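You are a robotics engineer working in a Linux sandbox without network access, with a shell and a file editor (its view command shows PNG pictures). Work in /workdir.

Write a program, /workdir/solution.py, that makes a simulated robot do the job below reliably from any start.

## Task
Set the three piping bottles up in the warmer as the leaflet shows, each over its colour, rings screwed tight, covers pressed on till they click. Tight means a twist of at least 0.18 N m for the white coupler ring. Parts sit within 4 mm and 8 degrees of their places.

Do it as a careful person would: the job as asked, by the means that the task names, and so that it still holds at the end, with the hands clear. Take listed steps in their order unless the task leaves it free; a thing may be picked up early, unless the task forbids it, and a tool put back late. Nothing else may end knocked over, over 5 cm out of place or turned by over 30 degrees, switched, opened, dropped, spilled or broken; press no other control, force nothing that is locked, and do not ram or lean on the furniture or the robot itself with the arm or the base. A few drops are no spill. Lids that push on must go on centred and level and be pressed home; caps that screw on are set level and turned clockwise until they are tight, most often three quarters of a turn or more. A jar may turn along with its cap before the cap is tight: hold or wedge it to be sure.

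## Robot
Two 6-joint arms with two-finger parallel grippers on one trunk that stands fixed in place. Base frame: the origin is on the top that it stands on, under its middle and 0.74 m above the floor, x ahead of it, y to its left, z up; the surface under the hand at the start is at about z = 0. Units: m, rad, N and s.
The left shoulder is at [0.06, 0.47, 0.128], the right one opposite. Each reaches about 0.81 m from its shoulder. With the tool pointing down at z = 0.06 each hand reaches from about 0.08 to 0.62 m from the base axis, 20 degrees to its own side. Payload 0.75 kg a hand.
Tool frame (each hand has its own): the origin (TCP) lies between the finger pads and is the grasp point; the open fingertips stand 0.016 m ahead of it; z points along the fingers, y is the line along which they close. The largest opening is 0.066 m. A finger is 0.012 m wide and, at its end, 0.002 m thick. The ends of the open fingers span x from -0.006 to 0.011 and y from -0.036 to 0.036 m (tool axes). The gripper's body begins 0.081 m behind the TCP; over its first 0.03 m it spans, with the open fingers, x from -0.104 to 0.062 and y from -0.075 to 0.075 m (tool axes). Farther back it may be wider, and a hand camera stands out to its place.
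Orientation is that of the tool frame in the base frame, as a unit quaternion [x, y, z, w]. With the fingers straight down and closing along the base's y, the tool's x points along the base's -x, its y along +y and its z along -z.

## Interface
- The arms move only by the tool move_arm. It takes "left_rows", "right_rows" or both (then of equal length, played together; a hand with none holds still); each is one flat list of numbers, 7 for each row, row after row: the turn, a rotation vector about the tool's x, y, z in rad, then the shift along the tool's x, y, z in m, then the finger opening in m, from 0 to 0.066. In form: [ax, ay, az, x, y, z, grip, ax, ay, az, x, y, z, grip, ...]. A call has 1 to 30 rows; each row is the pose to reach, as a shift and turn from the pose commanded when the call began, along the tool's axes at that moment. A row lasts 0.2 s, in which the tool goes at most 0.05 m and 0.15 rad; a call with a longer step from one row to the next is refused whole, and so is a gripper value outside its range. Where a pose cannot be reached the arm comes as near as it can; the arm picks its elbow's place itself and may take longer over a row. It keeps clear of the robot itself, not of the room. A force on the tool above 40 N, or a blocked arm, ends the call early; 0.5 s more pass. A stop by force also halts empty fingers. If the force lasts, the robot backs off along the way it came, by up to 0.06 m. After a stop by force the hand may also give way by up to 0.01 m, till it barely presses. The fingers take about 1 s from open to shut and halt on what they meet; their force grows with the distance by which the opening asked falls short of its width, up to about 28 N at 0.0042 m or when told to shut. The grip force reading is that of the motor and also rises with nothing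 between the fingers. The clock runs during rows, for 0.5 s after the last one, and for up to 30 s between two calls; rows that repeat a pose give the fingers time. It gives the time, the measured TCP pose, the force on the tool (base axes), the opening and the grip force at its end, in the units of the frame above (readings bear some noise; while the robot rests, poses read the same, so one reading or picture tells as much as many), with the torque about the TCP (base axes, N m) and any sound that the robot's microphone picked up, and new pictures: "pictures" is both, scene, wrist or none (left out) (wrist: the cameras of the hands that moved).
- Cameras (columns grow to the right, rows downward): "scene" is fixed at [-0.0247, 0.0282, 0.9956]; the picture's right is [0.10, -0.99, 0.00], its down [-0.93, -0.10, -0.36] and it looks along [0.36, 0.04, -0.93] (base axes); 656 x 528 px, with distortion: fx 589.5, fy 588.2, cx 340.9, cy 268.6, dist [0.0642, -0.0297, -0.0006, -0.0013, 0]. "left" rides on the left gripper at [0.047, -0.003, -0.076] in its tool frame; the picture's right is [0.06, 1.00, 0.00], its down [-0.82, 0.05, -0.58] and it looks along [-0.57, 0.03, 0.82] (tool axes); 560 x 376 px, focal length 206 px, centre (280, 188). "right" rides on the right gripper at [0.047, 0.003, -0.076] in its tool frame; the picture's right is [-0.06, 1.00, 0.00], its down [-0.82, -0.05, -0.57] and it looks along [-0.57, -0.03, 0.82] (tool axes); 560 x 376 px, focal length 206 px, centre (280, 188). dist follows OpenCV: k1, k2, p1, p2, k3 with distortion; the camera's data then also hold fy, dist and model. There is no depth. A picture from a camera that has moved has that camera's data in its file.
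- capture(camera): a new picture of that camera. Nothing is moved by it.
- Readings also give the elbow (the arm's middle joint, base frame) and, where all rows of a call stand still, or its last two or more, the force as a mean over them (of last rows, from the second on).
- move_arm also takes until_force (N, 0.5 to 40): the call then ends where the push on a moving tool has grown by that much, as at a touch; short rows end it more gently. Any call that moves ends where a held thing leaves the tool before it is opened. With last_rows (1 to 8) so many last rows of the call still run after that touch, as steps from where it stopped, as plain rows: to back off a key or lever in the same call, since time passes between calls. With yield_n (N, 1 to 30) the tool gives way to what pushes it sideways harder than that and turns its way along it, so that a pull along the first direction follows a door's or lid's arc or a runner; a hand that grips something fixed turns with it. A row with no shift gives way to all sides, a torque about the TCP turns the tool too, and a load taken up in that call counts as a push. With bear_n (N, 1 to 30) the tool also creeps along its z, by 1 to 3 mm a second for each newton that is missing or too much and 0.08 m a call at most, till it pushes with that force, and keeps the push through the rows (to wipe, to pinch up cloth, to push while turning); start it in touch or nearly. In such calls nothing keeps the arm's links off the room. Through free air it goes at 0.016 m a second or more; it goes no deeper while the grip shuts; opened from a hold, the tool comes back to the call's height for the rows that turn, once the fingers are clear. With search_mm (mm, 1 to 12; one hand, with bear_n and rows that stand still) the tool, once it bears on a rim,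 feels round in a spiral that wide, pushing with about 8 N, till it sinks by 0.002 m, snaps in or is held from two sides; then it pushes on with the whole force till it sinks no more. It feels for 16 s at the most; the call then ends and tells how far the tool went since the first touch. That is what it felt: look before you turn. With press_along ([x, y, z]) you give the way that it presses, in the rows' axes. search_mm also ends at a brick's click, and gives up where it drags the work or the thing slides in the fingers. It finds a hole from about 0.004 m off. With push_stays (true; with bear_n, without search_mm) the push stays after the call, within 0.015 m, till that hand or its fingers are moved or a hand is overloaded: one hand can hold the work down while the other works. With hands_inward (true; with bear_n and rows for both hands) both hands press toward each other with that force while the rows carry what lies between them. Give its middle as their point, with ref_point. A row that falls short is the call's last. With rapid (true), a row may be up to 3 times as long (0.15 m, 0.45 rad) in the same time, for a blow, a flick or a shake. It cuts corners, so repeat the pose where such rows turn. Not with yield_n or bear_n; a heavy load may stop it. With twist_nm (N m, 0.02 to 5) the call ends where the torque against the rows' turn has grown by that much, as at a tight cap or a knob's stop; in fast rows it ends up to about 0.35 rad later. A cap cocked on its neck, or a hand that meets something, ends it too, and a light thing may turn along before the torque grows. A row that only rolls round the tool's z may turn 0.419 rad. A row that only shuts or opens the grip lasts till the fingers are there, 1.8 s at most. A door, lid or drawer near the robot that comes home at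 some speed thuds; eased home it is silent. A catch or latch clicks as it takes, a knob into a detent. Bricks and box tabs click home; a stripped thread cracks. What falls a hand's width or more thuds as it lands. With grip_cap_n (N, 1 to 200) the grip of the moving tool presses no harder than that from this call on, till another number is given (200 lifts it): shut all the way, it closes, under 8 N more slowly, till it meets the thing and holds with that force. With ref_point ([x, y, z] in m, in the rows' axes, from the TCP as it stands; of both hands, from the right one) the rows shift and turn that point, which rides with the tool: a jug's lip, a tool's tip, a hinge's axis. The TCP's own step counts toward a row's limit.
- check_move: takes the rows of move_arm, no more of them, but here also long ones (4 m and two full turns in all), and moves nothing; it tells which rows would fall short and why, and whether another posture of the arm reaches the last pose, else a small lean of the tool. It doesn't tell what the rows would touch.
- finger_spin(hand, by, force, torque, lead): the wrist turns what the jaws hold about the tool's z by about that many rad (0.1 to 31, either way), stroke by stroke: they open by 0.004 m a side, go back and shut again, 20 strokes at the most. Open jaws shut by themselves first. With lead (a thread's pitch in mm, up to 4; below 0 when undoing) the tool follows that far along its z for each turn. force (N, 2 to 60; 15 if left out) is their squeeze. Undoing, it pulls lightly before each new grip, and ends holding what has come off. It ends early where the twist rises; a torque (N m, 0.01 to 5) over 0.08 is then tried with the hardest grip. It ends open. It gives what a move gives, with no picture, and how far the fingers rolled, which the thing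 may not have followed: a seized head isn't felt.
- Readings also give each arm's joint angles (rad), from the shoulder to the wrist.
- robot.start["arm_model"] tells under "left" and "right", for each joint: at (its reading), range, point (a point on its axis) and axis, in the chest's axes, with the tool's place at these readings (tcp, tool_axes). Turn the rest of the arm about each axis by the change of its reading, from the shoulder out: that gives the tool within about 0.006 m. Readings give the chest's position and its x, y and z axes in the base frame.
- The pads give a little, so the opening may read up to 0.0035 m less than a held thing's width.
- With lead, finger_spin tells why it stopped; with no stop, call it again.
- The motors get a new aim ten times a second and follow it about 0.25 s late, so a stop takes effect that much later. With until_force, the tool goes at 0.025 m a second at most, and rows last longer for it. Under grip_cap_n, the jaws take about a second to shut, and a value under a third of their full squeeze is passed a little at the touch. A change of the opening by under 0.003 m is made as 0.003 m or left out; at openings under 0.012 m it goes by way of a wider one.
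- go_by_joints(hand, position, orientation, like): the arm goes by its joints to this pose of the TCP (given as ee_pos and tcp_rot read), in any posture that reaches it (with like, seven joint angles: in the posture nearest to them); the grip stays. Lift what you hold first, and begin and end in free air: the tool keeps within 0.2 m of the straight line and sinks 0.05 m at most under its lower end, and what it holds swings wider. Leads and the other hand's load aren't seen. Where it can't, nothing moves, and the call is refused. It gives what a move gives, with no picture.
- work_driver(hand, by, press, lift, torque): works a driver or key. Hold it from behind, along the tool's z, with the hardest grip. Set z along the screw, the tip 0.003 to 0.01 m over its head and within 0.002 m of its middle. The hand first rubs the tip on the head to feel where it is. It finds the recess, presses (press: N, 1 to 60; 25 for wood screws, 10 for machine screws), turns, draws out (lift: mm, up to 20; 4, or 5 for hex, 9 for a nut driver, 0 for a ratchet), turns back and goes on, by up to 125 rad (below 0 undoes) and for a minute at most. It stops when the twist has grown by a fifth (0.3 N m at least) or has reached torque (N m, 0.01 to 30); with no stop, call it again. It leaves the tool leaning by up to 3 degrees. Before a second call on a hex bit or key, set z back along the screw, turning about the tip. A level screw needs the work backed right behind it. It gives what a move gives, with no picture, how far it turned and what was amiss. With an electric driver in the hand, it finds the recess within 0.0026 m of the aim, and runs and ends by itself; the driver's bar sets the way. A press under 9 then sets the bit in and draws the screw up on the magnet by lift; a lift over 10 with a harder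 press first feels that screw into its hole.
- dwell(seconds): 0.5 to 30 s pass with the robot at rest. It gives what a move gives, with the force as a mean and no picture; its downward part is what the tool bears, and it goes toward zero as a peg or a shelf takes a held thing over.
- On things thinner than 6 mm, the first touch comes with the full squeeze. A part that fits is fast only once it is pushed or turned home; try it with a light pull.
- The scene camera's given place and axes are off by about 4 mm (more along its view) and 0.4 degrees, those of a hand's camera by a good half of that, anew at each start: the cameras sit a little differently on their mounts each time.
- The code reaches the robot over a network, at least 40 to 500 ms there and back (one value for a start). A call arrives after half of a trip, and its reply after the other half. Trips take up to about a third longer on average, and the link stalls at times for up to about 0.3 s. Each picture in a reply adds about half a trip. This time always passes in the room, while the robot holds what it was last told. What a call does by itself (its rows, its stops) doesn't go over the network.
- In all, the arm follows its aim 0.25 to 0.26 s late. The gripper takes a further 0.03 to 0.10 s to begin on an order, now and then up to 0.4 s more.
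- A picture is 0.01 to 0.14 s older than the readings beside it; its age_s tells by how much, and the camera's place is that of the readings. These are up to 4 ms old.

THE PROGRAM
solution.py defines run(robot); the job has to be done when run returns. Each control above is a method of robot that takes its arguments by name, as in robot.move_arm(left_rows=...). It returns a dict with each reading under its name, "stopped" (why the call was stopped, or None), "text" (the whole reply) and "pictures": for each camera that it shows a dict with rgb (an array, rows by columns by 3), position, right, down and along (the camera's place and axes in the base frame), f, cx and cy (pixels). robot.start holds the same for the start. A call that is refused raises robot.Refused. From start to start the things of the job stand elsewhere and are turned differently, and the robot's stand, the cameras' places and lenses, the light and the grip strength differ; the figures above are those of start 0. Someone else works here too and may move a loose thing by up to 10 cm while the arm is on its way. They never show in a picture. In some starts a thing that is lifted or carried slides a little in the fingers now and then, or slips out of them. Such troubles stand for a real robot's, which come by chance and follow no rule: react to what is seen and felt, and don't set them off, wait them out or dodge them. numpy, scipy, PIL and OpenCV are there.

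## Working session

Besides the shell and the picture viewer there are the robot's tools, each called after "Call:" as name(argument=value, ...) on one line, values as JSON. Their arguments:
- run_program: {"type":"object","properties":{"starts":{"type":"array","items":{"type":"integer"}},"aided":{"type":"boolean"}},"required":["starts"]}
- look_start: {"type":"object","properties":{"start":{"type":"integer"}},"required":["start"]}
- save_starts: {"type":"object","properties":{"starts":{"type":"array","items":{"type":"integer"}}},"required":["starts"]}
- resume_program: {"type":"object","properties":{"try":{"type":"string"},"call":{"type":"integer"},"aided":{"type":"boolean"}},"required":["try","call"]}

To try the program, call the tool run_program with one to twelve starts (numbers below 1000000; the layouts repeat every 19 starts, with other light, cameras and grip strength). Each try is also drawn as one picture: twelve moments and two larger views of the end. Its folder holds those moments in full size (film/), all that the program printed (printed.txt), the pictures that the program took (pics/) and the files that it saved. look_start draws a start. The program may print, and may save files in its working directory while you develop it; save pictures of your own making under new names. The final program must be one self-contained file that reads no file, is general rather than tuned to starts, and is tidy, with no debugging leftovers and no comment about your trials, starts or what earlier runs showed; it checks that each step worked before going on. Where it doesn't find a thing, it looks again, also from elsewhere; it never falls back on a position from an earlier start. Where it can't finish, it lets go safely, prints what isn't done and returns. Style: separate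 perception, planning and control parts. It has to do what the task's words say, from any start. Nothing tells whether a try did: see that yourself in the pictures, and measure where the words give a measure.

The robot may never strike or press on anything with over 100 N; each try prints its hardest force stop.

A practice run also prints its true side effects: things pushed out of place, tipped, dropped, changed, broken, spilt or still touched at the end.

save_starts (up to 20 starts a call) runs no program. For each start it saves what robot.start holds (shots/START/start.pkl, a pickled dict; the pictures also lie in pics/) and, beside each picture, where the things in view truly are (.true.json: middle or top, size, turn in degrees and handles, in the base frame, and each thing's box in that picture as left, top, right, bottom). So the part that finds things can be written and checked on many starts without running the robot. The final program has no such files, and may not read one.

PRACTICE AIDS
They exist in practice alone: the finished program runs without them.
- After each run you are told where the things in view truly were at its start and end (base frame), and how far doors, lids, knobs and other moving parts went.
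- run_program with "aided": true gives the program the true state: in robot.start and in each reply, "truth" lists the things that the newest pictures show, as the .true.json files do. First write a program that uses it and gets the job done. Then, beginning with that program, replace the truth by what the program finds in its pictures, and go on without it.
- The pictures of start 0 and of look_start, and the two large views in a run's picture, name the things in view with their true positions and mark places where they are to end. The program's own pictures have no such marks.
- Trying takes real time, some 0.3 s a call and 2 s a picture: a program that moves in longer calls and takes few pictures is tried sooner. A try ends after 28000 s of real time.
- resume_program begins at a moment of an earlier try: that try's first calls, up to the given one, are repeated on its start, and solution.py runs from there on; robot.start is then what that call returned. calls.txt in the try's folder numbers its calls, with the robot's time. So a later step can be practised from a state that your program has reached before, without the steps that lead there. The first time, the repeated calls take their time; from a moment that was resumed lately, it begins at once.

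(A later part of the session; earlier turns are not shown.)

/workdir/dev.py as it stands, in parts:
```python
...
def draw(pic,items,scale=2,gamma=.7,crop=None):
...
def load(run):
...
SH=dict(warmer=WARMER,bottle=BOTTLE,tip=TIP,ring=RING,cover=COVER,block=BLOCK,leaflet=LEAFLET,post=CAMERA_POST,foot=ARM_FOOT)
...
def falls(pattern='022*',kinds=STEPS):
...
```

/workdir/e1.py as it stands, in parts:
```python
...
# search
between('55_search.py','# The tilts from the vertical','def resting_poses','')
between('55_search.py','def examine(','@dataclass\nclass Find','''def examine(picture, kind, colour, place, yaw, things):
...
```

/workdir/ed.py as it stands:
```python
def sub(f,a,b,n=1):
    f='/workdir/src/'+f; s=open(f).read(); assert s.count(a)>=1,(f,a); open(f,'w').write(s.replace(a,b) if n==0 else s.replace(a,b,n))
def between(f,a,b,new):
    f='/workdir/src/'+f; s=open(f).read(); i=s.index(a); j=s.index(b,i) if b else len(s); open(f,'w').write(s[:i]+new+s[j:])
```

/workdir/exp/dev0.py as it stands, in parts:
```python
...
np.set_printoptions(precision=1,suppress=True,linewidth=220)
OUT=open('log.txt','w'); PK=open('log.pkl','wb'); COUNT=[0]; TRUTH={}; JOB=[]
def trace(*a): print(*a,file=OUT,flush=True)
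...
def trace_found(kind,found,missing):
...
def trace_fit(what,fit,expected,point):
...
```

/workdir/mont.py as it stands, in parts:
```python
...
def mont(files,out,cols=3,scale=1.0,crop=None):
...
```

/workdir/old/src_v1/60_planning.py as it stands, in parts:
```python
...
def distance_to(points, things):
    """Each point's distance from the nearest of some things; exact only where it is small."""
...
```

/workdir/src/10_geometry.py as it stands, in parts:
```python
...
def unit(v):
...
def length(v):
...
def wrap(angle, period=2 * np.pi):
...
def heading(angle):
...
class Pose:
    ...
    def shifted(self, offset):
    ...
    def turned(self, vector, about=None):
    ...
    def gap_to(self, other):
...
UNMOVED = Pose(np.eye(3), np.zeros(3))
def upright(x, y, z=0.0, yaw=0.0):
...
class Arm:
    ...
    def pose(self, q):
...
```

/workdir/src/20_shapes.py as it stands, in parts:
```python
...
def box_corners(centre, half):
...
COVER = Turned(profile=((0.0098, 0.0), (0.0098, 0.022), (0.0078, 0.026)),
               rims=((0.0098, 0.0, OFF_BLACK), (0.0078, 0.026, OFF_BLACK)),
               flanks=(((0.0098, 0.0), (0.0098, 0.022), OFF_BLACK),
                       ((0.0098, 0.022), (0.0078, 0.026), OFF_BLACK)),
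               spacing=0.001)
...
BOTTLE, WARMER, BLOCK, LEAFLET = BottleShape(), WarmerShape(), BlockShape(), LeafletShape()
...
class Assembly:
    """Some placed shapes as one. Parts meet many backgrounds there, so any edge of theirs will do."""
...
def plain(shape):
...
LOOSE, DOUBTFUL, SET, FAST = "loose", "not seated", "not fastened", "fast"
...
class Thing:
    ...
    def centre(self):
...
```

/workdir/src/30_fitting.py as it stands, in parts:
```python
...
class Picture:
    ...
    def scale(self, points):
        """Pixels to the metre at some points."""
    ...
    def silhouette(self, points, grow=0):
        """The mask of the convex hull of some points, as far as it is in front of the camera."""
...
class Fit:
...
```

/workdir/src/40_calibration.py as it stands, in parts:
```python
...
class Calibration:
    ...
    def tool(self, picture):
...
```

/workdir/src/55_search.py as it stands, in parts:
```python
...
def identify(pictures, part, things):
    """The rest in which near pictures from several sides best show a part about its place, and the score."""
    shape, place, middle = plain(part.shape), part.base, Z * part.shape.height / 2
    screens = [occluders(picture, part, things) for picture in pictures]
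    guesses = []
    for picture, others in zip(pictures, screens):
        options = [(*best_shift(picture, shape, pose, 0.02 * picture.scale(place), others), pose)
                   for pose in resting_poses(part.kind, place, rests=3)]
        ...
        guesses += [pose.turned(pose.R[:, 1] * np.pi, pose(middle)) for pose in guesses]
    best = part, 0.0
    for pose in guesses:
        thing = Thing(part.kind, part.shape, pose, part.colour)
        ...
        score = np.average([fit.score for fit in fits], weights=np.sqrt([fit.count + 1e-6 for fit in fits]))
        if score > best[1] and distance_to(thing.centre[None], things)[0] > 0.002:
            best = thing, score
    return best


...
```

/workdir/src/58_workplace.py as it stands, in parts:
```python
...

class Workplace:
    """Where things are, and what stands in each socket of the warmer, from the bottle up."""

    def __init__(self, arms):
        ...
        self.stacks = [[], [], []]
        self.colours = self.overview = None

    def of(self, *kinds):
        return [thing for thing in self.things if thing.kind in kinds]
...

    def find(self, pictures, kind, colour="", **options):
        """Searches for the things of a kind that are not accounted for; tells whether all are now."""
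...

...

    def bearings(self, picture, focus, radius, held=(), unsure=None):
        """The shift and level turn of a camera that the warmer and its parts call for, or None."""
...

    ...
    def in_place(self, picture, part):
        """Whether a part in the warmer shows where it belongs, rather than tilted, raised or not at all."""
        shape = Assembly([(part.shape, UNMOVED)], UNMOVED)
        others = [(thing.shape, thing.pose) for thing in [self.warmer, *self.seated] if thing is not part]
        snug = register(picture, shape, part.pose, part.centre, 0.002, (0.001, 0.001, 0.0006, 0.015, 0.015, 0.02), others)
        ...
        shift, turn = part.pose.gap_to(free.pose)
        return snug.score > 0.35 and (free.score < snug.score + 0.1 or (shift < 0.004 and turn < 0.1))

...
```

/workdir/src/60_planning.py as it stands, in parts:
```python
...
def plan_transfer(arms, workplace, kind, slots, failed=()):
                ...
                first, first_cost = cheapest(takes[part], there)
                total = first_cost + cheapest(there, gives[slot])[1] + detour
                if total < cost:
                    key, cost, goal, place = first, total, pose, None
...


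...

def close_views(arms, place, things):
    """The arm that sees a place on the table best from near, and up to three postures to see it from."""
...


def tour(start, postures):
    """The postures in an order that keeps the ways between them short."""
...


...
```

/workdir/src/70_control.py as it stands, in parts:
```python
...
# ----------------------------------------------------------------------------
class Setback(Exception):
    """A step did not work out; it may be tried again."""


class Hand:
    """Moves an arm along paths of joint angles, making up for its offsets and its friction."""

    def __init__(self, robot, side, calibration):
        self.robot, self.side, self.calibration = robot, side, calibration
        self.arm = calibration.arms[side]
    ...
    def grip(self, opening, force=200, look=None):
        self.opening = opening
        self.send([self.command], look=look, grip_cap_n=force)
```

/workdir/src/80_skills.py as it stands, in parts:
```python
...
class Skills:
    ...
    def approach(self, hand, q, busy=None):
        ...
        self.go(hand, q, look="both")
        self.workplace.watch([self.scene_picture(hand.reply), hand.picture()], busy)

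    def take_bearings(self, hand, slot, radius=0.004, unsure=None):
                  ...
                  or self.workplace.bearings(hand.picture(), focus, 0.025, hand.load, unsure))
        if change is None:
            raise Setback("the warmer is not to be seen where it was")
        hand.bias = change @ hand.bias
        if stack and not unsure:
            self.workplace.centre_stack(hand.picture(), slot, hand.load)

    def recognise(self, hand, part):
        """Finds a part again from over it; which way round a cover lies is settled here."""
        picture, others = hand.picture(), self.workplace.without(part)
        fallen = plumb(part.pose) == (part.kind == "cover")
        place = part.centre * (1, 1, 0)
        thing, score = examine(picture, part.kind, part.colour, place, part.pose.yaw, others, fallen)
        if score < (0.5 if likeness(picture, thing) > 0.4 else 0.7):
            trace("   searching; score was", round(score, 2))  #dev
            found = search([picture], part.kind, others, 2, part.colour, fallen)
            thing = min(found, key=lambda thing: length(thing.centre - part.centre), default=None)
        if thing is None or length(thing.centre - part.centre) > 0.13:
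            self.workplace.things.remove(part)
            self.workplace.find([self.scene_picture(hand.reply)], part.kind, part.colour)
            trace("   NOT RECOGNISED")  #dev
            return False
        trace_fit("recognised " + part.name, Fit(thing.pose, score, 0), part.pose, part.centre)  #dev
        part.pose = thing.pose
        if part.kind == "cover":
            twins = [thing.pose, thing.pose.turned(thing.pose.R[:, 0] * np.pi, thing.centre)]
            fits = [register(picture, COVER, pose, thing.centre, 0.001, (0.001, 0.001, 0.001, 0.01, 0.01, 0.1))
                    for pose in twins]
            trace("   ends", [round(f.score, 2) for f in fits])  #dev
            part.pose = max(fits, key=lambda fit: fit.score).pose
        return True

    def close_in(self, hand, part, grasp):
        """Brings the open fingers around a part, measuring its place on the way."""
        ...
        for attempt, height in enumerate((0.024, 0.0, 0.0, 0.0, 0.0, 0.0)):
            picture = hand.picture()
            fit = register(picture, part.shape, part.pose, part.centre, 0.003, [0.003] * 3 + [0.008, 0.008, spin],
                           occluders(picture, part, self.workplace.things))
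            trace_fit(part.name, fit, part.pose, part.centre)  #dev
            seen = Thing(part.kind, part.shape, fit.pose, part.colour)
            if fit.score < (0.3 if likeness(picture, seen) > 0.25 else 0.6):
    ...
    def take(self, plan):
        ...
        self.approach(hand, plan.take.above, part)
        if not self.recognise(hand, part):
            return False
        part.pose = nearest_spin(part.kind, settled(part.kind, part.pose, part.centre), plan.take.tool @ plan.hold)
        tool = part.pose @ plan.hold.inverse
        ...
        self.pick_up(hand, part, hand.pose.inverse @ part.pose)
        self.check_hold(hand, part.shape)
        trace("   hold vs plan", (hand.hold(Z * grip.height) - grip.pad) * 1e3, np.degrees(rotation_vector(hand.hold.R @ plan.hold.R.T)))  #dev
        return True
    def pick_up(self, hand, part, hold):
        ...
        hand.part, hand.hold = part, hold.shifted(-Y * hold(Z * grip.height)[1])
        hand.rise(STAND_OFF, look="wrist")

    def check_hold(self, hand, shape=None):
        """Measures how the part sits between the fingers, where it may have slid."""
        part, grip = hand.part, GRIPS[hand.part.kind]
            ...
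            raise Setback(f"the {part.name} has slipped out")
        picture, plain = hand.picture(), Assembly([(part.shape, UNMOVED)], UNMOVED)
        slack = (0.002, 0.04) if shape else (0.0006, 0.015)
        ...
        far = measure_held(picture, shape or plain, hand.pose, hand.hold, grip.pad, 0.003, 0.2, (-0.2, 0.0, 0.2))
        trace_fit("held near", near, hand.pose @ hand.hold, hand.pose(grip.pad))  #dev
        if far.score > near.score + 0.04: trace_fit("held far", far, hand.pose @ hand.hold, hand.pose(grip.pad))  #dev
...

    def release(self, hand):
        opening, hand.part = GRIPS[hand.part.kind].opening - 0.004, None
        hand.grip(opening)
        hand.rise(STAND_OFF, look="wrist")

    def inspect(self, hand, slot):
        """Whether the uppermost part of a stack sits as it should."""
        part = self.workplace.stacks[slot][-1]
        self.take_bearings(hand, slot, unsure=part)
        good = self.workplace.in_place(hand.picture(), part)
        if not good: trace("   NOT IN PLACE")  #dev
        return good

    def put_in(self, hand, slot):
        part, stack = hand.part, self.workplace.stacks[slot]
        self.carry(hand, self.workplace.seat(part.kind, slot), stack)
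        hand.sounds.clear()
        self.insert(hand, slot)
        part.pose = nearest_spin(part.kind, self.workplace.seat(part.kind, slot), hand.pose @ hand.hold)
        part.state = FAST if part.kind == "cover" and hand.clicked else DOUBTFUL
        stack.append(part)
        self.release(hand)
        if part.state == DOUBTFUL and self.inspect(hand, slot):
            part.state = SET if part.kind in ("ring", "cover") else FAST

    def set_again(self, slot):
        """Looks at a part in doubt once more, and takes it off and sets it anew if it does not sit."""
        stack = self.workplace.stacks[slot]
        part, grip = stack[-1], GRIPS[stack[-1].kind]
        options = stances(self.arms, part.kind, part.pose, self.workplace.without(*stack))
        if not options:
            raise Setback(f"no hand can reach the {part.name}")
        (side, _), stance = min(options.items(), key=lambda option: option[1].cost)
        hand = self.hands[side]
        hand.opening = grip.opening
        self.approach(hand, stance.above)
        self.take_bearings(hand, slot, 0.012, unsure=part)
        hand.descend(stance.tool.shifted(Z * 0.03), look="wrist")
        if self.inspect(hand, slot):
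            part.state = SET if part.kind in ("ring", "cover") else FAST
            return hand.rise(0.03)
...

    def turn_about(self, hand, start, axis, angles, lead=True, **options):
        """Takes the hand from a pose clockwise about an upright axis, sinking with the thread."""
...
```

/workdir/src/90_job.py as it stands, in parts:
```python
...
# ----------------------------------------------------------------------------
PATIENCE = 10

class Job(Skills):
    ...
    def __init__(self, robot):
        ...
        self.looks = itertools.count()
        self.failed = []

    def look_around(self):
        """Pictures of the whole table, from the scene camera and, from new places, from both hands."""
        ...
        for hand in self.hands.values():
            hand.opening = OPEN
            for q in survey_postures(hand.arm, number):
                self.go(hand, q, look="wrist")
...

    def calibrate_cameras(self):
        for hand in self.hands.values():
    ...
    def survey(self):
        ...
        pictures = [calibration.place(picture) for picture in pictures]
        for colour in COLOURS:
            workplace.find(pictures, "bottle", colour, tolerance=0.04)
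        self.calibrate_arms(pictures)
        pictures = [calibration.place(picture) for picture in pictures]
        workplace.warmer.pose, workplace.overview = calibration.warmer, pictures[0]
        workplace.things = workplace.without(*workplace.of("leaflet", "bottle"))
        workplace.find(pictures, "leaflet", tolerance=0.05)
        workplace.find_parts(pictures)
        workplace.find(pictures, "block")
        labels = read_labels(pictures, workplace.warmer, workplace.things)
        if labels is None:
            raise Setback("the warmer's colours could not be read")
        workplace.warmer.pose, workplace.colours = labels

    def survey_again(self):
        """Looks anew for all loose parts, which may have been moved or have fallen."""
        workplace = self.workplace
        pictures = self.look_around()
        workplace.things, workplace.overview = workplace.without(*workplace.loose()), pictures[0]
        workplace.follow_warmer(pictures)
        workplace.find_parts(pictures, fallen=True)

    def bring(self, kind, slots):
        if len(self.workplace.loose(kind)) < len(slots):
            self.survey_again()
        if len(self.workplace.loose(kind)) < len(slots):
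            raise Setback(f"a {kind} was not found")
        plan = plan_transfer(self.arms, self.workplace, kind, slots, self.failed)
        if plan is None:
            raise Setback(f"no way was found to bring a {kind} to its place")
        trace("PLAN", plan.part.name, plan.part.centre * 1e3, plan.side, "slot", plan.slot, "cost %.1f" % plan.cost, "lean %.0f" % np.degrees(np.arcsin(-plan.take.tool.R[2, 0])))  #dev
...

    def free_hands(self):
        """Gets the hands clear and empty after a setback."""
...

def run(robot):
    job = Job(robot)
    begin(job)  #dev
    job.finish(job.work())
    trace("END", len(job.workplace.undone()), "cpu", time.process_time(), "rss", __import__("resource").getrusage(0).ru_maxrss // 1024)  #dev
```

```bash
cd /workdir && python3 - <<'EOF'
from ed import *
sub('55_search.py','''    screens = [occluders(picture, part, things) for picture in pictures]
''','''    screens, radius = [occluders(picture, part, things) for picture in pictures], max(0.02, 1.2 * part.shape.radius)
''')
sub('55_search.py','pose, 0.02 * picture.scale(place), others), pose)','pose, radius * picture.scale(place), others), pose)')
EOF
cat > t_i.py <<'EOF'
from dev import *
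rng=np.random.default_rng(int(sys.argv[1]))
for i,F in enumerate(falls()):
    if i%2!=int(sys.argv[1]): continue
    W=F['W']; t0=time.time(); out=[]
    def tr(kind,colour,place):
        part=Thing(kind,SH[kind],resting_poses(kind,place)[0],colour)
        th,s=identify(F['pics'],part,W.things); return th,s,np.mean([likeness(P,th) for P in F['pics']])
    th,s,l=tr(F['kind'],F['colour'],F['c']*(1,1,0)+np.r_[rng.normal(size=2)*.006,0])
    line='%s %d %s t%d | %.2f l%.2f t%.0f d%.0f |'%(F['run'][9:],F['n'],F['kind'],F['t']['tilt'],s,l,np.degrees(np.arccos(th.pose.R[2,2])),length(th.centre-F['c'])*1e3)
    k=rng.choice([k for k in STEPS[1:] if k!=F['kind']]); th2,s,l=tr(k,'',F['c']*(1,1,0)); line+=' as %s %.2f l%.2f |'%(k,s,l)
    W.things.append(th)
    k=rng.choice(STEPS[1:]); th,s,l=tr(k,'',F['c']*(1,1,0)+heading(rng.uniform(0,7))*.04); line+=' beside %s %.2f l%.2f'%(k,s,l)
    print(line,flush=True)
EOF
(python3 t_i.py 0 > /tmp/i0.txt & python3 t_i.py 1 > /tmp/i1.txt; wait); cat /tmp/i0.txt /tmp/i1.txt | sort -k3,3 -s
```

```text
101 119 bottle t0 | 0.30 l0.07 t0 d49 | as tip 0.29 l0.20 | beside tip 0.28 l0.04
103 108 bottle t0 | 0.85 l0.62 t0 d3 | as cover 0.50 l0.00 | beside ring 0.43 l0.11
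105 118 bottle t0 | 0.77 l0.59 t0 d2 | as cover 0.41 l0.08 | beside ring 0.38 l0.01
108 111 bottle t0 | 0.73 l0.57 t0 d12 | as ring 0.48 l0.06 | beside ring 0.46 l0.12
111 121 bottle t0 | 0.61 l0.39 t0 d15 | as cover 0.49 l0.07 | beside cover 0.41 l0.10
97 122 bottle t90 | 0.81 l0.76 t91 d2 | as cover 0.35 l0.01 | beside cover 0.43 l0.00
99 107 bottle t90 | 0.80 l0.72 t90 d2 | as ring 0.40 l0.08 | beside ring 0.50 l0.03
103 118 bottle t0 | 0.78 l0.50 t0 d3 | as cover 0.42 l0.17 | beside cover 0.63 l0.04
105 107 bottle t0 | 0.82 l0.61 t0 d3 | as cover 0.46 l0.00 | beside cover 0.33 l0.00
108 121 bottle t90 | 0.78 l0.66 t90 d10 | as tip 0.41 l0.32 | beside ring 0.34 l0.01
111 111 bottle t90 | 0.73 l0.63 t90 d12 | as ring 0.33 l0.03 | beside tip 0.32 l0.21
95 125 bottle t90 | 0.79 l0.70 t90 d4 | as cover 0.31 l0.00 | beside tip 0.24 l0.01
97 112 bottle t0 | 0.74 l0.56 t1 d2 | as ring 0.43 l0.10 | beside ring 0.24 l0.00
99 117 bottle t0 | 0.79 l0.59 t1 d2 | as ring 0.39 l0.13 | beside ring 0.36 l0.00
101 97 cover t90 | 0.94 l0.69 t90 d7 | as ring 0.45 l0.00 | beside cover 0.00 l0.34
105 96 cover t0 | 0.92 l0.60 t0 d6 | as tip 0.45 l0.17 | beside cover 0.41 l0.16
111 97 cover t90 | 0.90 l0.72 t90 d9 | as ring 0.49 l0.00 | beside cover 0.00 l0.03
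95 107 cover t90 | 0.94 l0.54 t90 d4 | as ring 0.49 l0.00 | beside ring 0.22 l0.00
97 99 cover t90 | 0.92 l0.63 t90 d3 | as tip 0.38 l0.18 | beside cover 0.27 l0.10
101 108 cover t90 | 0.94 l0.58 t90 d4 | as tip 0.45 l0.11 | beside tip 0.35 l0.11
103 96 cover t90 | 0.94 l0.71 t90 d2 | as tip 0.44 l0.14 | beside tip 0.33 l0.13
108 100 cover t90 | 0.94 l0.52 t90 d9 | as ring 0.46 l0.01 | beside ring 0.28 l0.00
111 86 cover t90 | 0.85 l0.65 t90 d10 | as ring 0.41 l0.02 | beside tip 0.41 l0.30
95 95 cover t90 | 0.92 l0.64 t90 d2 | as tip 0.43 l0.12 | beside ring 0.20 l0.00
99 97 cover t90 | 0.91 l0.59 t90 d3 | as ring 0.49 l0.02 | beside cover 0.61 l0.05
101 73 ring t180 | 0.90 l0.48 t180 d4 | as tip 0.46 l0.73 | beside cover 0.43 l0.05
103 65 ring t180 | 0.89 l0.45 t180 d3 | as tip 0.49 l0.88 | beside cover 0.43 l0.05
103 85 ring t0 | 0.94 l0.61 t0 d3 | as cover 0.65 l0.15 | beside cover 0.30 l0.00
105 73 ring t0 | 0.92 l0.74 t0 d3 | as tip 0.46 l0.76 | beside tip 0.42 l0.51
108 61 ring t180 | 0.89 l0.51 t180 d10 | as cover 0.58 l0.26 | beside tip 0.32 l0.49
108 82 ring t180 | 0.91 l0.52 t180 d9 | as cover 0.62 l0.21 | beside tip 0.42 l0.55
111 54 ring t0 | 0.92 l0.59 t0 d4 | as cover 0.63 l0.21 | beside cover 0.34 l0.04
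111 75 ring t0 | 0.93 l0.61 t0 d9 | as tip 0.51 l0.73 | beside ring 0.43 l0.19
95 63 ring t0 | 0.92 l0.60 t0 d2 | as tip 0.45 l0.59 | beside cover 0.41 l0.18
95 85 ring t0 | 0.91 l0.63 t0 d2 | as cover 0.61 l0.20 | beside cover 0.29 l0.03
97 71 ring t90 | 0.81 l0.85 t90 d3 | as tip 0.34 l0.60 | beside cover 0.16 l0.00
99 64 ring t0 | 0.93 l0.69 t0 d3 | as cover 0.59 l0.15 | beside ring 0.29 l0.37
99 85 ring t0 | 0.94 l0.52 t0 d3 | as tip 0.47 l0.68 | beside ring 0.28 l0.09
101 63 ring t0 | 0.94 l0.73 t0 d4 | as tip 0.46 l0.69 | beside cover 0.30 l0.00
101 85 ring t90 | 0.81 l0.80 t91 d5 | as cover 0.57 l0.03 | beside cover 0.17 l0.00
103 75 ring t22 | 0.58 l0.64 t0 d6 | as tip 0.59 l0.65 | beside ring 0.40 l0.56
105 63 ring t0 | 0.94 l0.65 t0 d1 | as cover 0.65 l0.09 | beside tip 0.35 l0.47
105 83 ring t180 | 0.93 l0.35 t180 d3 | as cover 0.61 l0.22 | beside cover 0.53 l0.08
108 72 ring t90 | 0.89 l0.87 t90 d10 | as tip 0.42 l0.82 | beside cover 0.50 l0.03
111 64 ring t0 | 0.93 l0.54 t0 d12 | as tip 0.44 l0.50 | beside cover 0.28 l0.00
95 74 ring t180 | 0.93 l0.50 t180 d4 | as tip 0.51 l0.65 | beside cover 0.38 l0.01
97 60 ring t90 | 0.86 l0.73 t90 d2 | as tip 0.44 l0.66 | beside tip 0.00 l0.82
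97 84 ring t0 | 0.92 l0.56 t0 d2 | as cover 0.59 l0.18 | beside tip 0.36 l0.51
99 74 ring t90 | 0.86 l0.60 t90 d4 | as cover 0.63 l0.02 | beside ring 0.22 l0.03
101 32 tip t107 | 0.57 l0.50 t106 d6 | as ring 0.42 l0.14 | beside tip 0.21 l0.24
101 53 tip t107 | 0.63 l0.43 t106 d8 | as cover 0.61 l0.10 | beside ring 0.33 l0.05
103 43 tip t106 | 0.71 l0.62 t106 d14 | as ring 0.49 l0.26 | beside cover 0.28 l0.00
105 32 tip t106 | 0.69 l0.46 t106 d2 | as ring 0.44 l0.16 | beside cover 0.43 l0.04
105 53 tip t106 | 0.64 l0.53 t107 d8 | as cover 0.59 l0.04 | beside ring 0.37 l0.08
108 41 tip t107 | 0.72 l0.65 t107 d4 | as cover 0.58 l0.04 | beside tip 0.41 l0.49
111 34 tip t106 | 0.74 l0.48 t107 d9 | as ring 0.43 l0.24 | beside ring 0.33 l0.10
95 42 tip t106 | 0.66 l0.54 t107 d3 | as ring 0.34 l0.21 | beside cover 0.31 l0.04
97 47 tip t106 | 0.55 l0.56 t107 d4 | as ring 0.36 l0.21 | beside ring 0.27 l0.27
99 43 tip t0 | 0.74 l0.64 t0 d2 | as ring 0.47 l0.26 | beside cover 0.34 l0.01
101 43 tip t106 | 0.57 l0.60 t107 d8 | as ring 0.42 l0.10 | beside tip 0.38 l0.27
103 32 tip t106 | 0.72 l0.46 t107 d1 | as cover 0.59 l0.02 | beside tip 0.37 l0.27
103 54 tip t107 | 0.71 l0.56 t106 d8 | as ring 0.39 l0.17 | beside ring 0.45 l0.19
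105 42 tip t106 | 0.71 l0.60 t106 d1 | as ring 0.35 l0.07 | beside tip 0.36 l0.53
108 31 tip t107 | 0.71 l0.62 t106 d5 | as ring 0.44 l0.26 | beside tip 0.25 l0.26
108 51 tip t107 | 0.61 l0.52 t107 d5 | as ring 0.44 l0.13 | beside ring 0.27 l0.11
111 44 tip t106 | 0.68 l0.53 t107 d8 | as cover 0.55 l0.01 | beside tip 0.32 l0.04
95 32 tip t0 | 0.73 l0.68 t0 d4 | as cover 0.49 l0.01 | beside tip 0.21 l0.28
95 52 tip t106 | 0.67 l0.61 t107 d5 | as cover 0.60 l0.02 | beside ring 0.27 l0.06
99 32 tip t106 | 0.63 l0.58 t106 d3 | as cover 0.59 l0.05 | beside ring 0.40 l0.13
99 53 tip t106 | 0.68 l0.60 t107 d3 | as ring 0.48 l0.21 | beside tip 0.43 l0.47
```

```bash
cd /workdir && cat > t_x.py <<'EOF'
from dev import *
ims=[]
for F in list(falls('022_start101',('bottle',)))+list(falls('022_start111',('bottle',)))[-1:]:
    th,s=identify(F['pics'],Thing('bottle',BOTTLE,resting_poses('bottle',F['c']*(1,1,0))[0],F['colour']),F['W'].things); print(F['t'],s,th.centre)
    for P in F['pics']: ims.append(draw(P,[(BOTTLE,th.pose)],scale=.9))
mont(ims,'viz/m.png',3)
EOF
python3 t_x.py
```

```text
{'name': 'orange piping bottle', 'centre': [0.44, 0.33, 0.046], 'size': [0.04, 0.04, 0.092], 'yaw': 10.0, 'tilt': 0, 'foot_top_z': [0.0, 0.092]} 0.3055560318638283 [0.43 0.28 0.05]
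{'name': 'green piping bottle', 'centre': [0.377, 0.233, 0.046], 'size': [0.04, 0.04, 0.092], 'yaw': 131.0, 'tilt': 0, 'foot_top_z': [0.0, 0.092]} 0.7706095990871722 [0.37 0.24 0.05]
```

View /workdir/viz/m.png

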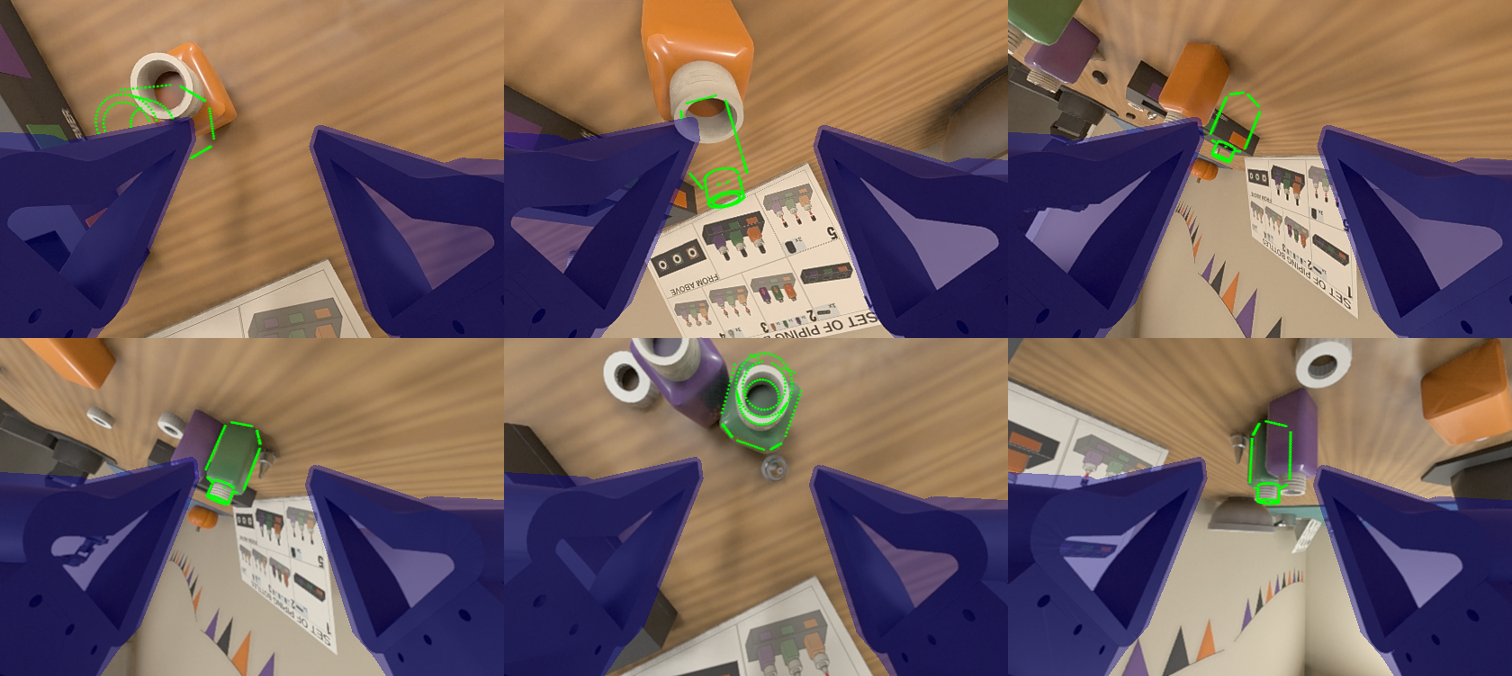

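```bash
cd /workdir && grep -n -A8 "DROPPED orange" runs/022_start101/log.txt | cut -c1-220; python3 - <<'EOF'
from dev import *
L,A=load('022_start101')
for n in range(117,124):
    if n in L: print(n,[(t['centre'],t['yaw']) for t in L[n]['rep'].get('truth') or [] if 'orange' in t['name']])
EOF
```

```text
237:DROPPED orange bottle [{'name': 'orange piping bottle', 'centre': [0.44, 0.33, 0.046], 'size': [0.04, 0.04, 0.092], 'yaw': 10.0, 'tilt': 0, 'foot_top_z': [0.0, 0.092]}]
238-119 go l t=408 [469.7 321.7  89.8] F [-6.5, 4.1, 2.7] Tz -0.03 gap 0.0659   | bottle [424 302  46] y-1.0 t1
239-120 go l t=410 [393.5 323.   98.5] F [3.9, -3.0, 0.8] Tz 0.12 gap 0.0659   | bottle [363 319  46] y-42.0 t0
240-121 go l t=414 [398.1 455.8 108.5] F [0.8, 0.8, 2.7] Tz -0.16 gap 0.0659   
241-122 go<approach<take l t=417 [240.7 326.6 121.6] F [0.0, 0.2, 2.6] Tz 0.02 gap 0.0659   | bottle [234 324  46] y27.0 t0
242-   fit recognised green bottle 0.79 n=0 [-0.4 -0.5 -1.6] [ 1.1  0.6 -5.7]
243-   fit green bottle 0.78 n=227 [ 0.  -0.  -0.1] [1.  0.1 0. ]
244-   miss [-2.4 -5.8 54.9]
245-123 descend<close_in<take l t=419 [237.8 322.2  92.3] F [0.4, 0.1, 2.5] Tz 0.02 gap 0.0659   | bottle [234 324  46] y27.0 t0
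117 [([0.44, 0.33, 0.046], 10.0)]
118 [([0.44, 0.33, 0.046], 10.0)]
119 [([0.424, 0.302, 0.046], -1.0)]
120 [([0.363, 0.319, 0.046], -42.0)]
121 [([0.363, 0.319, 0.046], -42.0)]
122 [([0.363, 0.319, 0.046], -42.0)]
123 [([0.363, 0.319, 0.046], -42.0)]
```

```bash
cd /workdir && cat > e2.py <<'EOF'
from ed import *
sub('55_search.py','''        if score > best[1] and distance_to(thing.centre[None], things)[0] > 0.002:
            best = thing, score
    return best
''','''        if (score > best_score and distance_to(thing.centre[None], things)[0] > 0.002
                and np.mean([likeness(picture, thing) for picture in pictures]) > 0.28):
            best, best_score = thing, score
    trace("   identified", best and (best.name, best.centre * 1e3, np.degrees(np.arccos(best.pose.R[2, 2]))), round(best_score, 2))  #dev
    return best
''')
sub('55_search.py','    best = part, 0.0\n','    best, best_score = None, 0.48\n')
sub('55_search.py','"""The rest in which near pictures from several sides best show a part about its place, and the score."""',
 '"""A part as near pictures from several sides show it, in whichever rest, about its place; or None."""')
# workplace
sub('58_workplace.py','''        self.colours = self.overview = None
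''','''        self.colours = self.overview = None
        self.searched, self.wood_allowed = [], 0.075
''')
between('58_workplace.py','    def find(self','    def bearings(','''    def missing(self, kind):
        """The colours, blank for parts that have none, of the parts of a kind that are not accounted for."""
        if kind == "bottle":
            return [colour for colour in COLOURS if all(bottle.colour != colour for bottle in self.of(kind))]
        return [""] * (len(self.stacks) - len(self.of(kind)))

    def find(self, pictures, kind, colour="", count=1, tolerance=0.026):
        """Searches for so many more things of a kind; tells whether all were found."""
        found = search(pictures, kind, self.things, count, colour, tolerance)
        self.things += found
        trace_found(kind, found, count)  #dev
        return len(found) == count

    def suspects(self, pictures, kind, colour):
        """Guesses of a lost part, best first; places that were searched before count for less."""
        def worth(place, weight):
            return weight * 0.4 ** sum(length(place - other) < 0.03 for other in self.searched)

        places = sorted(suspects(pictures, self.overview, kind, colour, self.things), key=lambda pair: -worth(*pair))
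        trace("   suspects", kind, *[((p * 1e3).round(), round(float(worth(p, w)), 2)) for p, w in places[:5]])  #dev
        return [Thing(kind, LOOKS[kind].shape, resting_poses(kind, place)[0], colour) for place, _ in places]

    def warmer_has_left(self, scene):
        """Whether the scene camera shows the bare top where the warmer should be."""
        core = self.warmer.pose(box_corners(WARMER.centre, WARMER.half - 0.006))
        return made_of(scene, "wood")[scene.silhouette(core) > 0].mean() > self.wood_allowed

    def follow_warmer(self, pictures):
        """Takes note of where the warmer is now; what stands in it goes along."""
        was = self.warmer.pose
        found = search(pictures, "warmer", self.of("post", "foot", "leaflet"), tolerance=0.05)
        if not found or length(found[0].pose.p - was.p) > 0.2:
            raise Displaced("the warmer was not found again")
        now = upright(*found[0].pose.p[:2], 0, was.yaw + wrap(found[0].pose.yaw - was.yaw, np.pi))
        shift, turn = was.gap_to(now)
        trace("   warmer off by", shift * 1e3, turn)  #dev
        if shift < 0.006 and turn < 0.04:
            self.wood_allowed += 0.03
            return
        for thing in [self.warmer, *self.seated]:
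            thing.pose = now @ was.inverse @ thing.pose

    def watch(self, pictures, busy):
        """Finds again the loose parts, but for the one `busy`, that have left their places."""
        gone = [part for part in self.loose() if part is not busy and any(
            bare(picture, part) and (picture.side or not bare(self.overview, part)) for picture in pictures)]
        if gone: trace("   GONE", [(part.name, part.centre * 1e3) for part in gone])  #dev
        self.things = self.without(*gone)
        for part in gone:
            self.find(pictures, part.kind, part.colour)

''')
sub('58_workplace.py','''        shape = Assembly([(part.shape, UNMOVED)], UNMOVED)
''','''        shape = plain(part.shape)
''')
sub('58_workplace.py','snug.score > 0.35','snug.score > 0.45')
sub('58_workplace.py','''class Workplace:''','''class Setback(Exception):
    """A step did not work out; it may be tried again."""


class Displaced(Setback):
    """The warmer seems to have been moved."""


class Workplace:''')
between('70_control.py','class Setback','class Hand','')
# planning
between('60_planning.py','def close_views(','def tour(','''def close_views(arms, part, things):
    """The arm that sees a part best from near, and up to three postures to see it from."""
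    near, plans = 0.16 + 2 * part.shape.radius, []
    others, point = [thing for thing in things if thing is not part], part.centre
    for side, arm in arms.items():
        options, chosen, worth = [], [], 0.0
        for q, _ in views_of(arm, point, (near, near + 0.07), things, 0.08):
            sight = arm.pose(q)(CAMERA_PLACE) - point
            if distance_to(point + np.linspace(0.1, 1, 12)[:, None] * sight, others).min() > 0.008:
                options.append((q, unit(sight), 0.1 * strain(arm, q) + 4 * (length(sight) - near)))
        while options and len(chosen) < 3:
            gains = [min([length(sight - other) for _, other in chosen] or [sight[2]]) - cost
                     for _, sight, cost in options]
            chosen.append(options.pop(int(np.argmax(gains)))[:2])
            worth += 1 + max(gains)
        plans.append((worth, side, [q for q, _ in chosen]))
    return max(plans, key=lambda plan: plan[0])[1:]


''')
sub('60_planning.py','''                total = first_cost + cheapest(there, gives[slot])[1] + detour
''','''                total = first_cost + min(cheapest(there, gives[slot])[1], 20 - 5 * pose.R[2, 2]) + detour
''')
# control
sub('70_control.py','''        self.opening = opening
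        self.send([self.command], look=look, grip_cap_n=force)
''','''        """Moves the fingers, once the arm has stopped pushing toward its last aim."""
        most = self.friction_lag(self.q)
        self.send([self.reading + 0.4 * np.clip(self.command - self.reading, -most, most)])
        self.opening = opening
        self.send([self.command], look=look, grip_cap_n=force)
''')
# skills
sub('80_skills.py','''        self.workplace.watch([self.scene_picture(hand.reply), hand.picture()], busy)
''','''        scene = self.scene_picture(hand.reply)
        if self.workplace.warmer_has_left(scene):
            raise Displaced("the warmer has left its place")
        self.workplace.watch([scene, hand.picture()], busy)
''')
sub('80_skills.py','''        if change is None:
            raise Setback("the warmer is not to be seen where it was")
        hand.bias = change @ hand.bias
''','''        if change is None or length((change @ hand.bias)(focus) - focus) > 0.018:
            raise Displaced("the warmer is not to be seen where it was")
        hand.bias = change @ hand.bias
''')
between('80_skills.py','    def recognise(','    def close_in(','''    def recognise(self, hand, part):
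        """Finds a part again from over it; which way round a cover lies is settled here."""
        picture, others = hand.picture(), self.workplace.without(part)
        if part.usual:
            thing, score = examine(picture, part.kind, part.colour, part.base, part.pose.yaw, others)
        else:
            fit = measure(picture, part, others, 0.015)
            thing, score = Thing(part.kind, part.shape, fit.pose, part.colour), fit.score + 0.1
        if score < (0.5 if likeness(picture, thing) > 0.4 else 0.7):
            trace("   searching; score was", round(score, 2))  #dev
            found = search([picture], part.kind, others, 2, part.colour) if part.usual else []
            thing = min(found, key=lambda thing: length(thing.centre - part.centre), default=None)
        if thing is None or length(thing.centre - part.centre) > 0.13:
            self.workplace.things.remove(part)
            raise Setback(f"the {part.name} is no longer where it was")
        trace_fit("recognised " + part.name, Fit(thing.pose, score, 0), part.pose, part.centre)  #dev
        part.pose = thing.pose
        if part.kind == "cover" and part.usual:
            twins = [thing.pose, thing.pose.turned(thing.pose.R[:, 0] * np.pi, thing.centre)]
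            fits = [register(picture, COVER, pose, thing.centre, 0.001, (0.001, 0.001, 0.001, 0.01, 0.01, 0.1))
                    for pose in twins]
            trace("   ends", [round(f.score, 2) for f in fits])  #dev
            part.pose = max(fits, key=lambda fit: fit.score).pose

''')
sub('80_skills.py','fit = register(picture, part.shape, part.pose, part.centre, 0.003','fit = register(picture, part.contour, part.pose, part.centre, 0.003')
sub('80_skills.py','''        if not self.recognise(hand, part):
            return False
''','''        self.recognise(hand, part)
''')
sub('80_skills.py','''        self.check_hold(hand, part.shape)
        trace("   hold vs''','''        self.check_hold(hand, fresh=True)
        trace("   hold vs''')
sub('80_skills.py','def check_hold(self, hand, shape=None):','def check_hold(self, hand, fresh=False):')
between('80_skills.py','        picture, plain = hand.picture()','        trace_fit("held near"','''        picture = hand.picture()
        shape, slack = (part.contour, (0.002, 0.04)) if fresh else (plain(part.shape), (0.0006, 0.015))
        near = measure_held(picture, shape, hand.pose, hand.hold, grip.pad, *slack)
        far = measure_held(picture, shape, hand.pose, hand.hold, grip.pad, 0.003, 0.2, (-0.2, 0.0, 0.2))
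''')
between('80_skills.py','    def release(self','    def turn_about(','''    def release(self, hand):
        opening, hand.part = GRIPS[hand.part.kind].opening - 0.004, None
        hand.grip(opening)

    def withdraw(self, hand, slot):
        """Lifts the empty hand off a stack; tells whether its uppermost part sits as it should."""
        part = self.workplace.stacks[slot][-1]
        hand.rise(0.03, look="wrist")
        self.take_bearings(hand, slot, unsure=part)
        good = self.workplace.in_place(hand.picture(), part)
        if not good: trace("   NOT IN PLACE")  #dev
        hand.rise(STAND_OFF - 0.03)
        return good

    def put_in(self, hand, slot):
        """Sets the held part in its place; one that slips out right over it may have fallen into it."""
        part, stack = hand.part, self.workplace.stacks[slot]
        self.carry(hand, self.workplace.seat(part.kind, slot), stack)
        hand.sounds.clear()
        try:
            self.insert(hand, slot)
        except Setback:
            if self.still_holds(hand):
                raise
        part.pose = nearest_spin(part.kind, self.workplace.seat(part.kind, slot), hand.pose @ hand.hold)
        part.state = DOUBTFUL
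        stack.append(part)
        if hand.part is None:
            raise Setback(f"the {part.name} has slipped out over its place")
        self.release(hand)
        part.state = FAST if part.kind == "cover" and hand.clicked else SET if part.kind in ("ring", "cover") else FAST
        if not self.withdraw(hand, slot) and not (part.kind == "cover" and hand.clicked):
            part.state = DOUBTFUL

    def still_holds(self, hand):
        hand.grip(0.0)
        if hand.gap < GRIPS[hand.part.kind].width - 0.007:
            hand.part = None
        return hand.part is not None

    def set_again(self, slot):
        """Takes a part that is in doubt off its stack, if it is there, and sets it anew."""
        stack = self.workplace.stacks[slot]
        part = stack[-1]
        options = stances(self.arms, part.kind, part.pose, self.workplace.without(*stack))
        if not options:
            raise Setback(f"no hand can reach the {part.name}")
        (side, _), stance = min(options.items(), key=lambda option: option[1].cost)
        hand = self.hands[side]
        hand.opening = GRIPS[part.kind].opening
        self.approach(hand, stance.above)
        for height, radius in ((0.03, 0.012), (0.0, 0.004), (0.0, 0.004)):
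            self.take_bearings(hand, slot, radius, unsure=part)
            hand.descend(stance.tool.shifted(Z * height), look="wrist")
        stack.pop().state = LOOSE
        self.pick_up(hand, part, hand.pose.inverse @ part.pose)
        self.check_hold(hand, fresh=True)
        self.put_in(hand, slot)

    def put_on_table(self, hand, goal):
        part = hand.part
        self.carry(hand, goal)
        self.check_hold(hand)
        goal = nearest_spin(part.kind, goal, hand.pose @ hand.hold)
        hand.glide((goal @ hand.hold.inverse).shifted(Z * 0.01))
        hand.glide((goal @ hand.hold.inverse).shifted(-Z * 0.002), step=0.003, touching=True)
        part.pose = goal
        self.release(hand)
        hand.rise(STAND_OFF)

''')
sub('80_skills.py','''        hand.rise(STAND_OFF, look="wrist")
        self.inspect(hand, slot)

    def press''','''        self.withdraw(hand, slot)

    def press''')
sub('80_skills.py','''        hand.rise(STAND_OFF, look="wrist")
        if not self.inspect(hand, slot) and cover.state != FAST:''','''        if not self.withdraw(hand, slot) and cover.state != FAST:''')
# job
sub('90_job.py','PATIENCE = 10','PATIENCE = 16')
sub('90_job.py','''            hand.opening = OPEN
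            for q in survey_postures''','''            hand.opening = 0.0 if hand.part else OPEN
            for q in survey_postures''')
between('90_job.py','        workplace.find_parts(pictures)\n','        plan = plan_transfer','''        for colour in COLOURS:
            workplace.find(pictures, "bottle", colour)
        for kind in ("ring", "cover", "tip"):
            workplace.find(pictures, kind, count=3)
        workplace.find(pictures, "block")
        labels = read_labels(pictures, workplace.warmer, workplace.things)
        if labels is None:
            raise Setback("the warmer's colours could not be read")
        workplace.warmer.pose, workplace.colours = labels

    def retrieve(self, kind, colour):
        """Looks all over the table for a part that is missing, and then from near at the likeliest places."""
        workplace = self.workplace
        for guess in workplace.suspects(self.look_around(), kind, colour)[:3]:
            workplace.searched.append(guess.base)
            workplace.things.append(guess)
            try:
                side, views = close_views(self.arms, guess, workplace.things)
                pictures = self.look_from(self.hands[side], tour(self.hands[side].q, views))
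            finally:
                workplace.things.remove(guess)
            part = identify(pictures, guess, workplace.things)
            if part:
                return workplace.things.append(part)
        raise Setback(f"a {kind} was not found")

    def bring(self, kind, slots):
        for colour in self.workplace.missing(kind):
            return self.retrieve(kind, colour)
''')
between('90_job.py','    def look_around(','    def calibrate_cameras','''    def look_from(self, hand, postures):
        hand.opening, pictures = 0.0 if hand.part else OPEN, []
        for q in postures:
            self.go(hand, q, look="wrist")
            pictures.append(hand.picture())
        return pictures

    def look_around(self):
        """Pictures of the whole table, from the scene camera and, from new places, from both hands."""
        pictures, number = [], next(self.looks)
        for hand in self.hands.values():
            pictures += self.look_from(hand, survey_postures(hand.arm, number))
        self.park(hand)
        return [self.scene_picture()] + pictures

''')
between('90_job.py','    def free_hands(','def run(robot)','''    def clear_hands(self):
        """Gets the hands up and off the work; those that hold nothing are opened."""
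        for hand in self.hands.values():
            part = hand.part
            if part and not self.still_holds(hand):
                self.workplace.things.remove(part)
            if not hand.part and hand.gap < 0.05:
                hand.grip(min(OPEN, hand.gap + 0.016))
            if hand.pose.p[2] < 0.2:
                hand.rise(max(STAND_OFF, 0.17 - hand.pose.p[2]))

    def recover(self, setback):
        """Gets the hands clear and empty after a setback; what is put down then has to be seen anew."""
        self.clear_hands()
        if isinstance(setback, Displaced):
            self.workplace.follow_warmer(self.look_around())
        for hand in self.hands.values():
            part = hand.part
            if part:
                goal = plan_set_down(hand.arm, part, hand.hold, self.workplace.things)
                if goal is None:
                    raise Setback(f"there is no place to leave the {part.name}")
                self.put_on_table(hand, goal)
                self.workplace.things.remove(part)

    def attempt(self, step):
        """Runs a step, after recovering from the setback of the one before; tells whether it went well."""
        try:
            if self.setback:
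                self.recover(self.setback)
            self.setback = None
            step()
        except (Setback, self.robot.Refused) as setback:
            print(f"Setback: {setback}"[:200])
            trace("SETBACK", setback)  #dev
            self.setback = setback
        return self.setback is None

    def work(self):
        """Advances till all is done, or till many attempts in a row have brought nothing."""
        least, stalled = np.inf, 0
        while stalled < PATIENCE and self.workplace.undone():
            if max(h.reply["clock"] for h in self.hands.values()) > LIMIT[0]: break  #dev
            self.attempt(self.advance)
            left = len(self.workplace.undone())
            least, stalled = min(least, left), 0 if left < least else stalled + 1

    def finish(self):
        """Leaves the hands empty and out of the way, and tells how things stand."""
        for _ in range(4):
            if self.attempt(lambda: [self.park(hand) for hand in self.hands.values()]):
                break
        undone = self.workplace.undone()
        print("Not done: " + "; ".join(undone) if undone else "All three bottles are set up.")


''')
sub('90_job.py','    job.finish(job.work())\n','    job.work()\n    job.finish()\n')
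sub('90_job.py','''        self.failed = []
''','''        self.failed, self.setback = [], None
''')
EOF
python3 e2.py && sed -i 's/^OUT=open/LIMIT=[1500]\nOUT=open/' exp/dev0.py && sed -n 1,110p src/90_job.py
```

```text
# ----------------------------------------------------------------------------
# The job
# ----------------------------------------------------------------------------
PATIENCE = 16


class Job(Skills):
    """Surveys the table and then works through the leaflet's steps in their order."""

    def __init__(self, robot):
        super().__init__(robot)
        self.looks = itertools.count()
        self.failed, self.setback = [], None

    def look_from(self, hand, postures):
        hand.opening, pictures = 0.0 if hand.part else OPEN, []
        for q in postures:
            self.go(hand, q, look="wrist")
            pictures.append(hand.picture())
        return pictures

    def look_around(self):
        """Pictures of the whole table, from the scene camera and, from new places, from both hands."""
        pictures, number = [], next(self.looks)
        for hand in self.hands.values():
            pictures += self.look_from(hand, survey_postures(hand.arm, number))
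        self.park(hand)
        return [self.scene_picture()] + pictures

    def calibrate_cameras(self):
        for hand in self.hands.values():
            self.calibration.see_fingers(hand.picture())
            hand.grip(0.04, look="wrist")
            self.calibration.see_fingers(hand.picture())
        self.calibration.solve()

    def calibrate_arms(self, pictures):
        """Looks at the warmer from many sides; the pictures are added to those given."""
        calibration, workplace = self.calibration, self.workplace
        for hand in self.hands.values():
            for q in tour(hand.q, calibration_views(calibration, hand.side, workplace.things, 6)):
                self.go(hand, q, look="wrist")
                pictures.append(hand.picture())
                calibration.see_warmer(pictures[-1], workplace.of("bottle"), 25)
                calibration.solve()
        calibration.align_scene(pictures[0], workplace.of("bottle"))

    def survey(self):
        self.workplace = workplace = Workplace(self.arms)
        calibration = self.calibration
        calibration.sightings.clear()
        self.calibrate_cameras()
        pictures = self.look_around()
        for kind in ("leaflet", "warmer"):
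            if not workplace.find(pictures, kind, tolerance=0.05):
                raise Setback(f"the {kind} was not found")
        calibration.warmer = workplace.warmer.pose
        for picture in pictures[1:]:
            calibration.see_warmer(picture, [], 35)
        calibration.solve()
        pictures = [calibration.place(picture) for picture in pictures]
        for colour in COLOURS:
            workplace.find(pictures, "bottle", colour, tolerance=0.04)
        self.calibrate_arms(pictures)
        pictures = [calibration.place(picture) for picture in pictures]
        workplace.warmer.pose, workplace.overview = calibration.warmer, pictures[0]
        workplace.things = workplace.without(*workplace.of("leaflet", "bottle"))
        workplace.find(pictures, "leaflet", tolerance=0.05)
        for colour in COLOURS:
            workplace.find(pictures, "bottle", colour)
        for kind in ("ring", "cover", "tip"):
            workplace.find(pictures, kind, count=3)
        workplace.find(pictures, "block")
        labels = read_labels(pictures, workplace.warmer, workplace.things)
        if labels is None:
            raise Setback("the warmer's colours could not be read")
        workplace.warmer.pose, workplace.colours = labels

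    def retrieve(self, kind, colour):
        """Looks all over the table for a part that is missing, and then from near at the likeliest places."""
        workplace = self.workplace
        for guess in workplace.suspects(self.look_around(), kind, colour)[:3]:
            workplace.searched.append(guess.base)
            workplace.things.append(guess)
            try:
                side, views = close_views(self.arms, guess, workplace.things)
                pictures = self.look_from(self.hands[side], tour(self.hands[side].q, views))
            finally:
                workplace.things.remove(guess)
            part = identify(pictures, guess, workplace.things)
            if part:
                return workplace.things.append(part)
        raise Setback(f"a {kind} was not found")

    def bring(self, kind, slots):
        for colour in self.workplace.missing(kind):
            return self.retrieve(kind, colour)
        plan = plan_transfer(self.arms, self.workplace, kind, slots, self.failed)
        if plan is None:
            raise Setback(f"no way was found to bring a {kind} to its place")
        trace("PLAN", plan.part.name, plan.part.centre * 1e3, plan.side, "slot", plan.slot, "cost %.1f" % plan.cost, "lean %.0f" % np.degrees(np.arcsin(-plan.take.tool.R[2, 0])))  #dev
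        hand = self.hands[plan.side]
        self.failed.append(plan)
        if not self.take(plan):
            return
        if plan.slot is None:
            self.put_on_table(hand, plan.goal)
        else:
```

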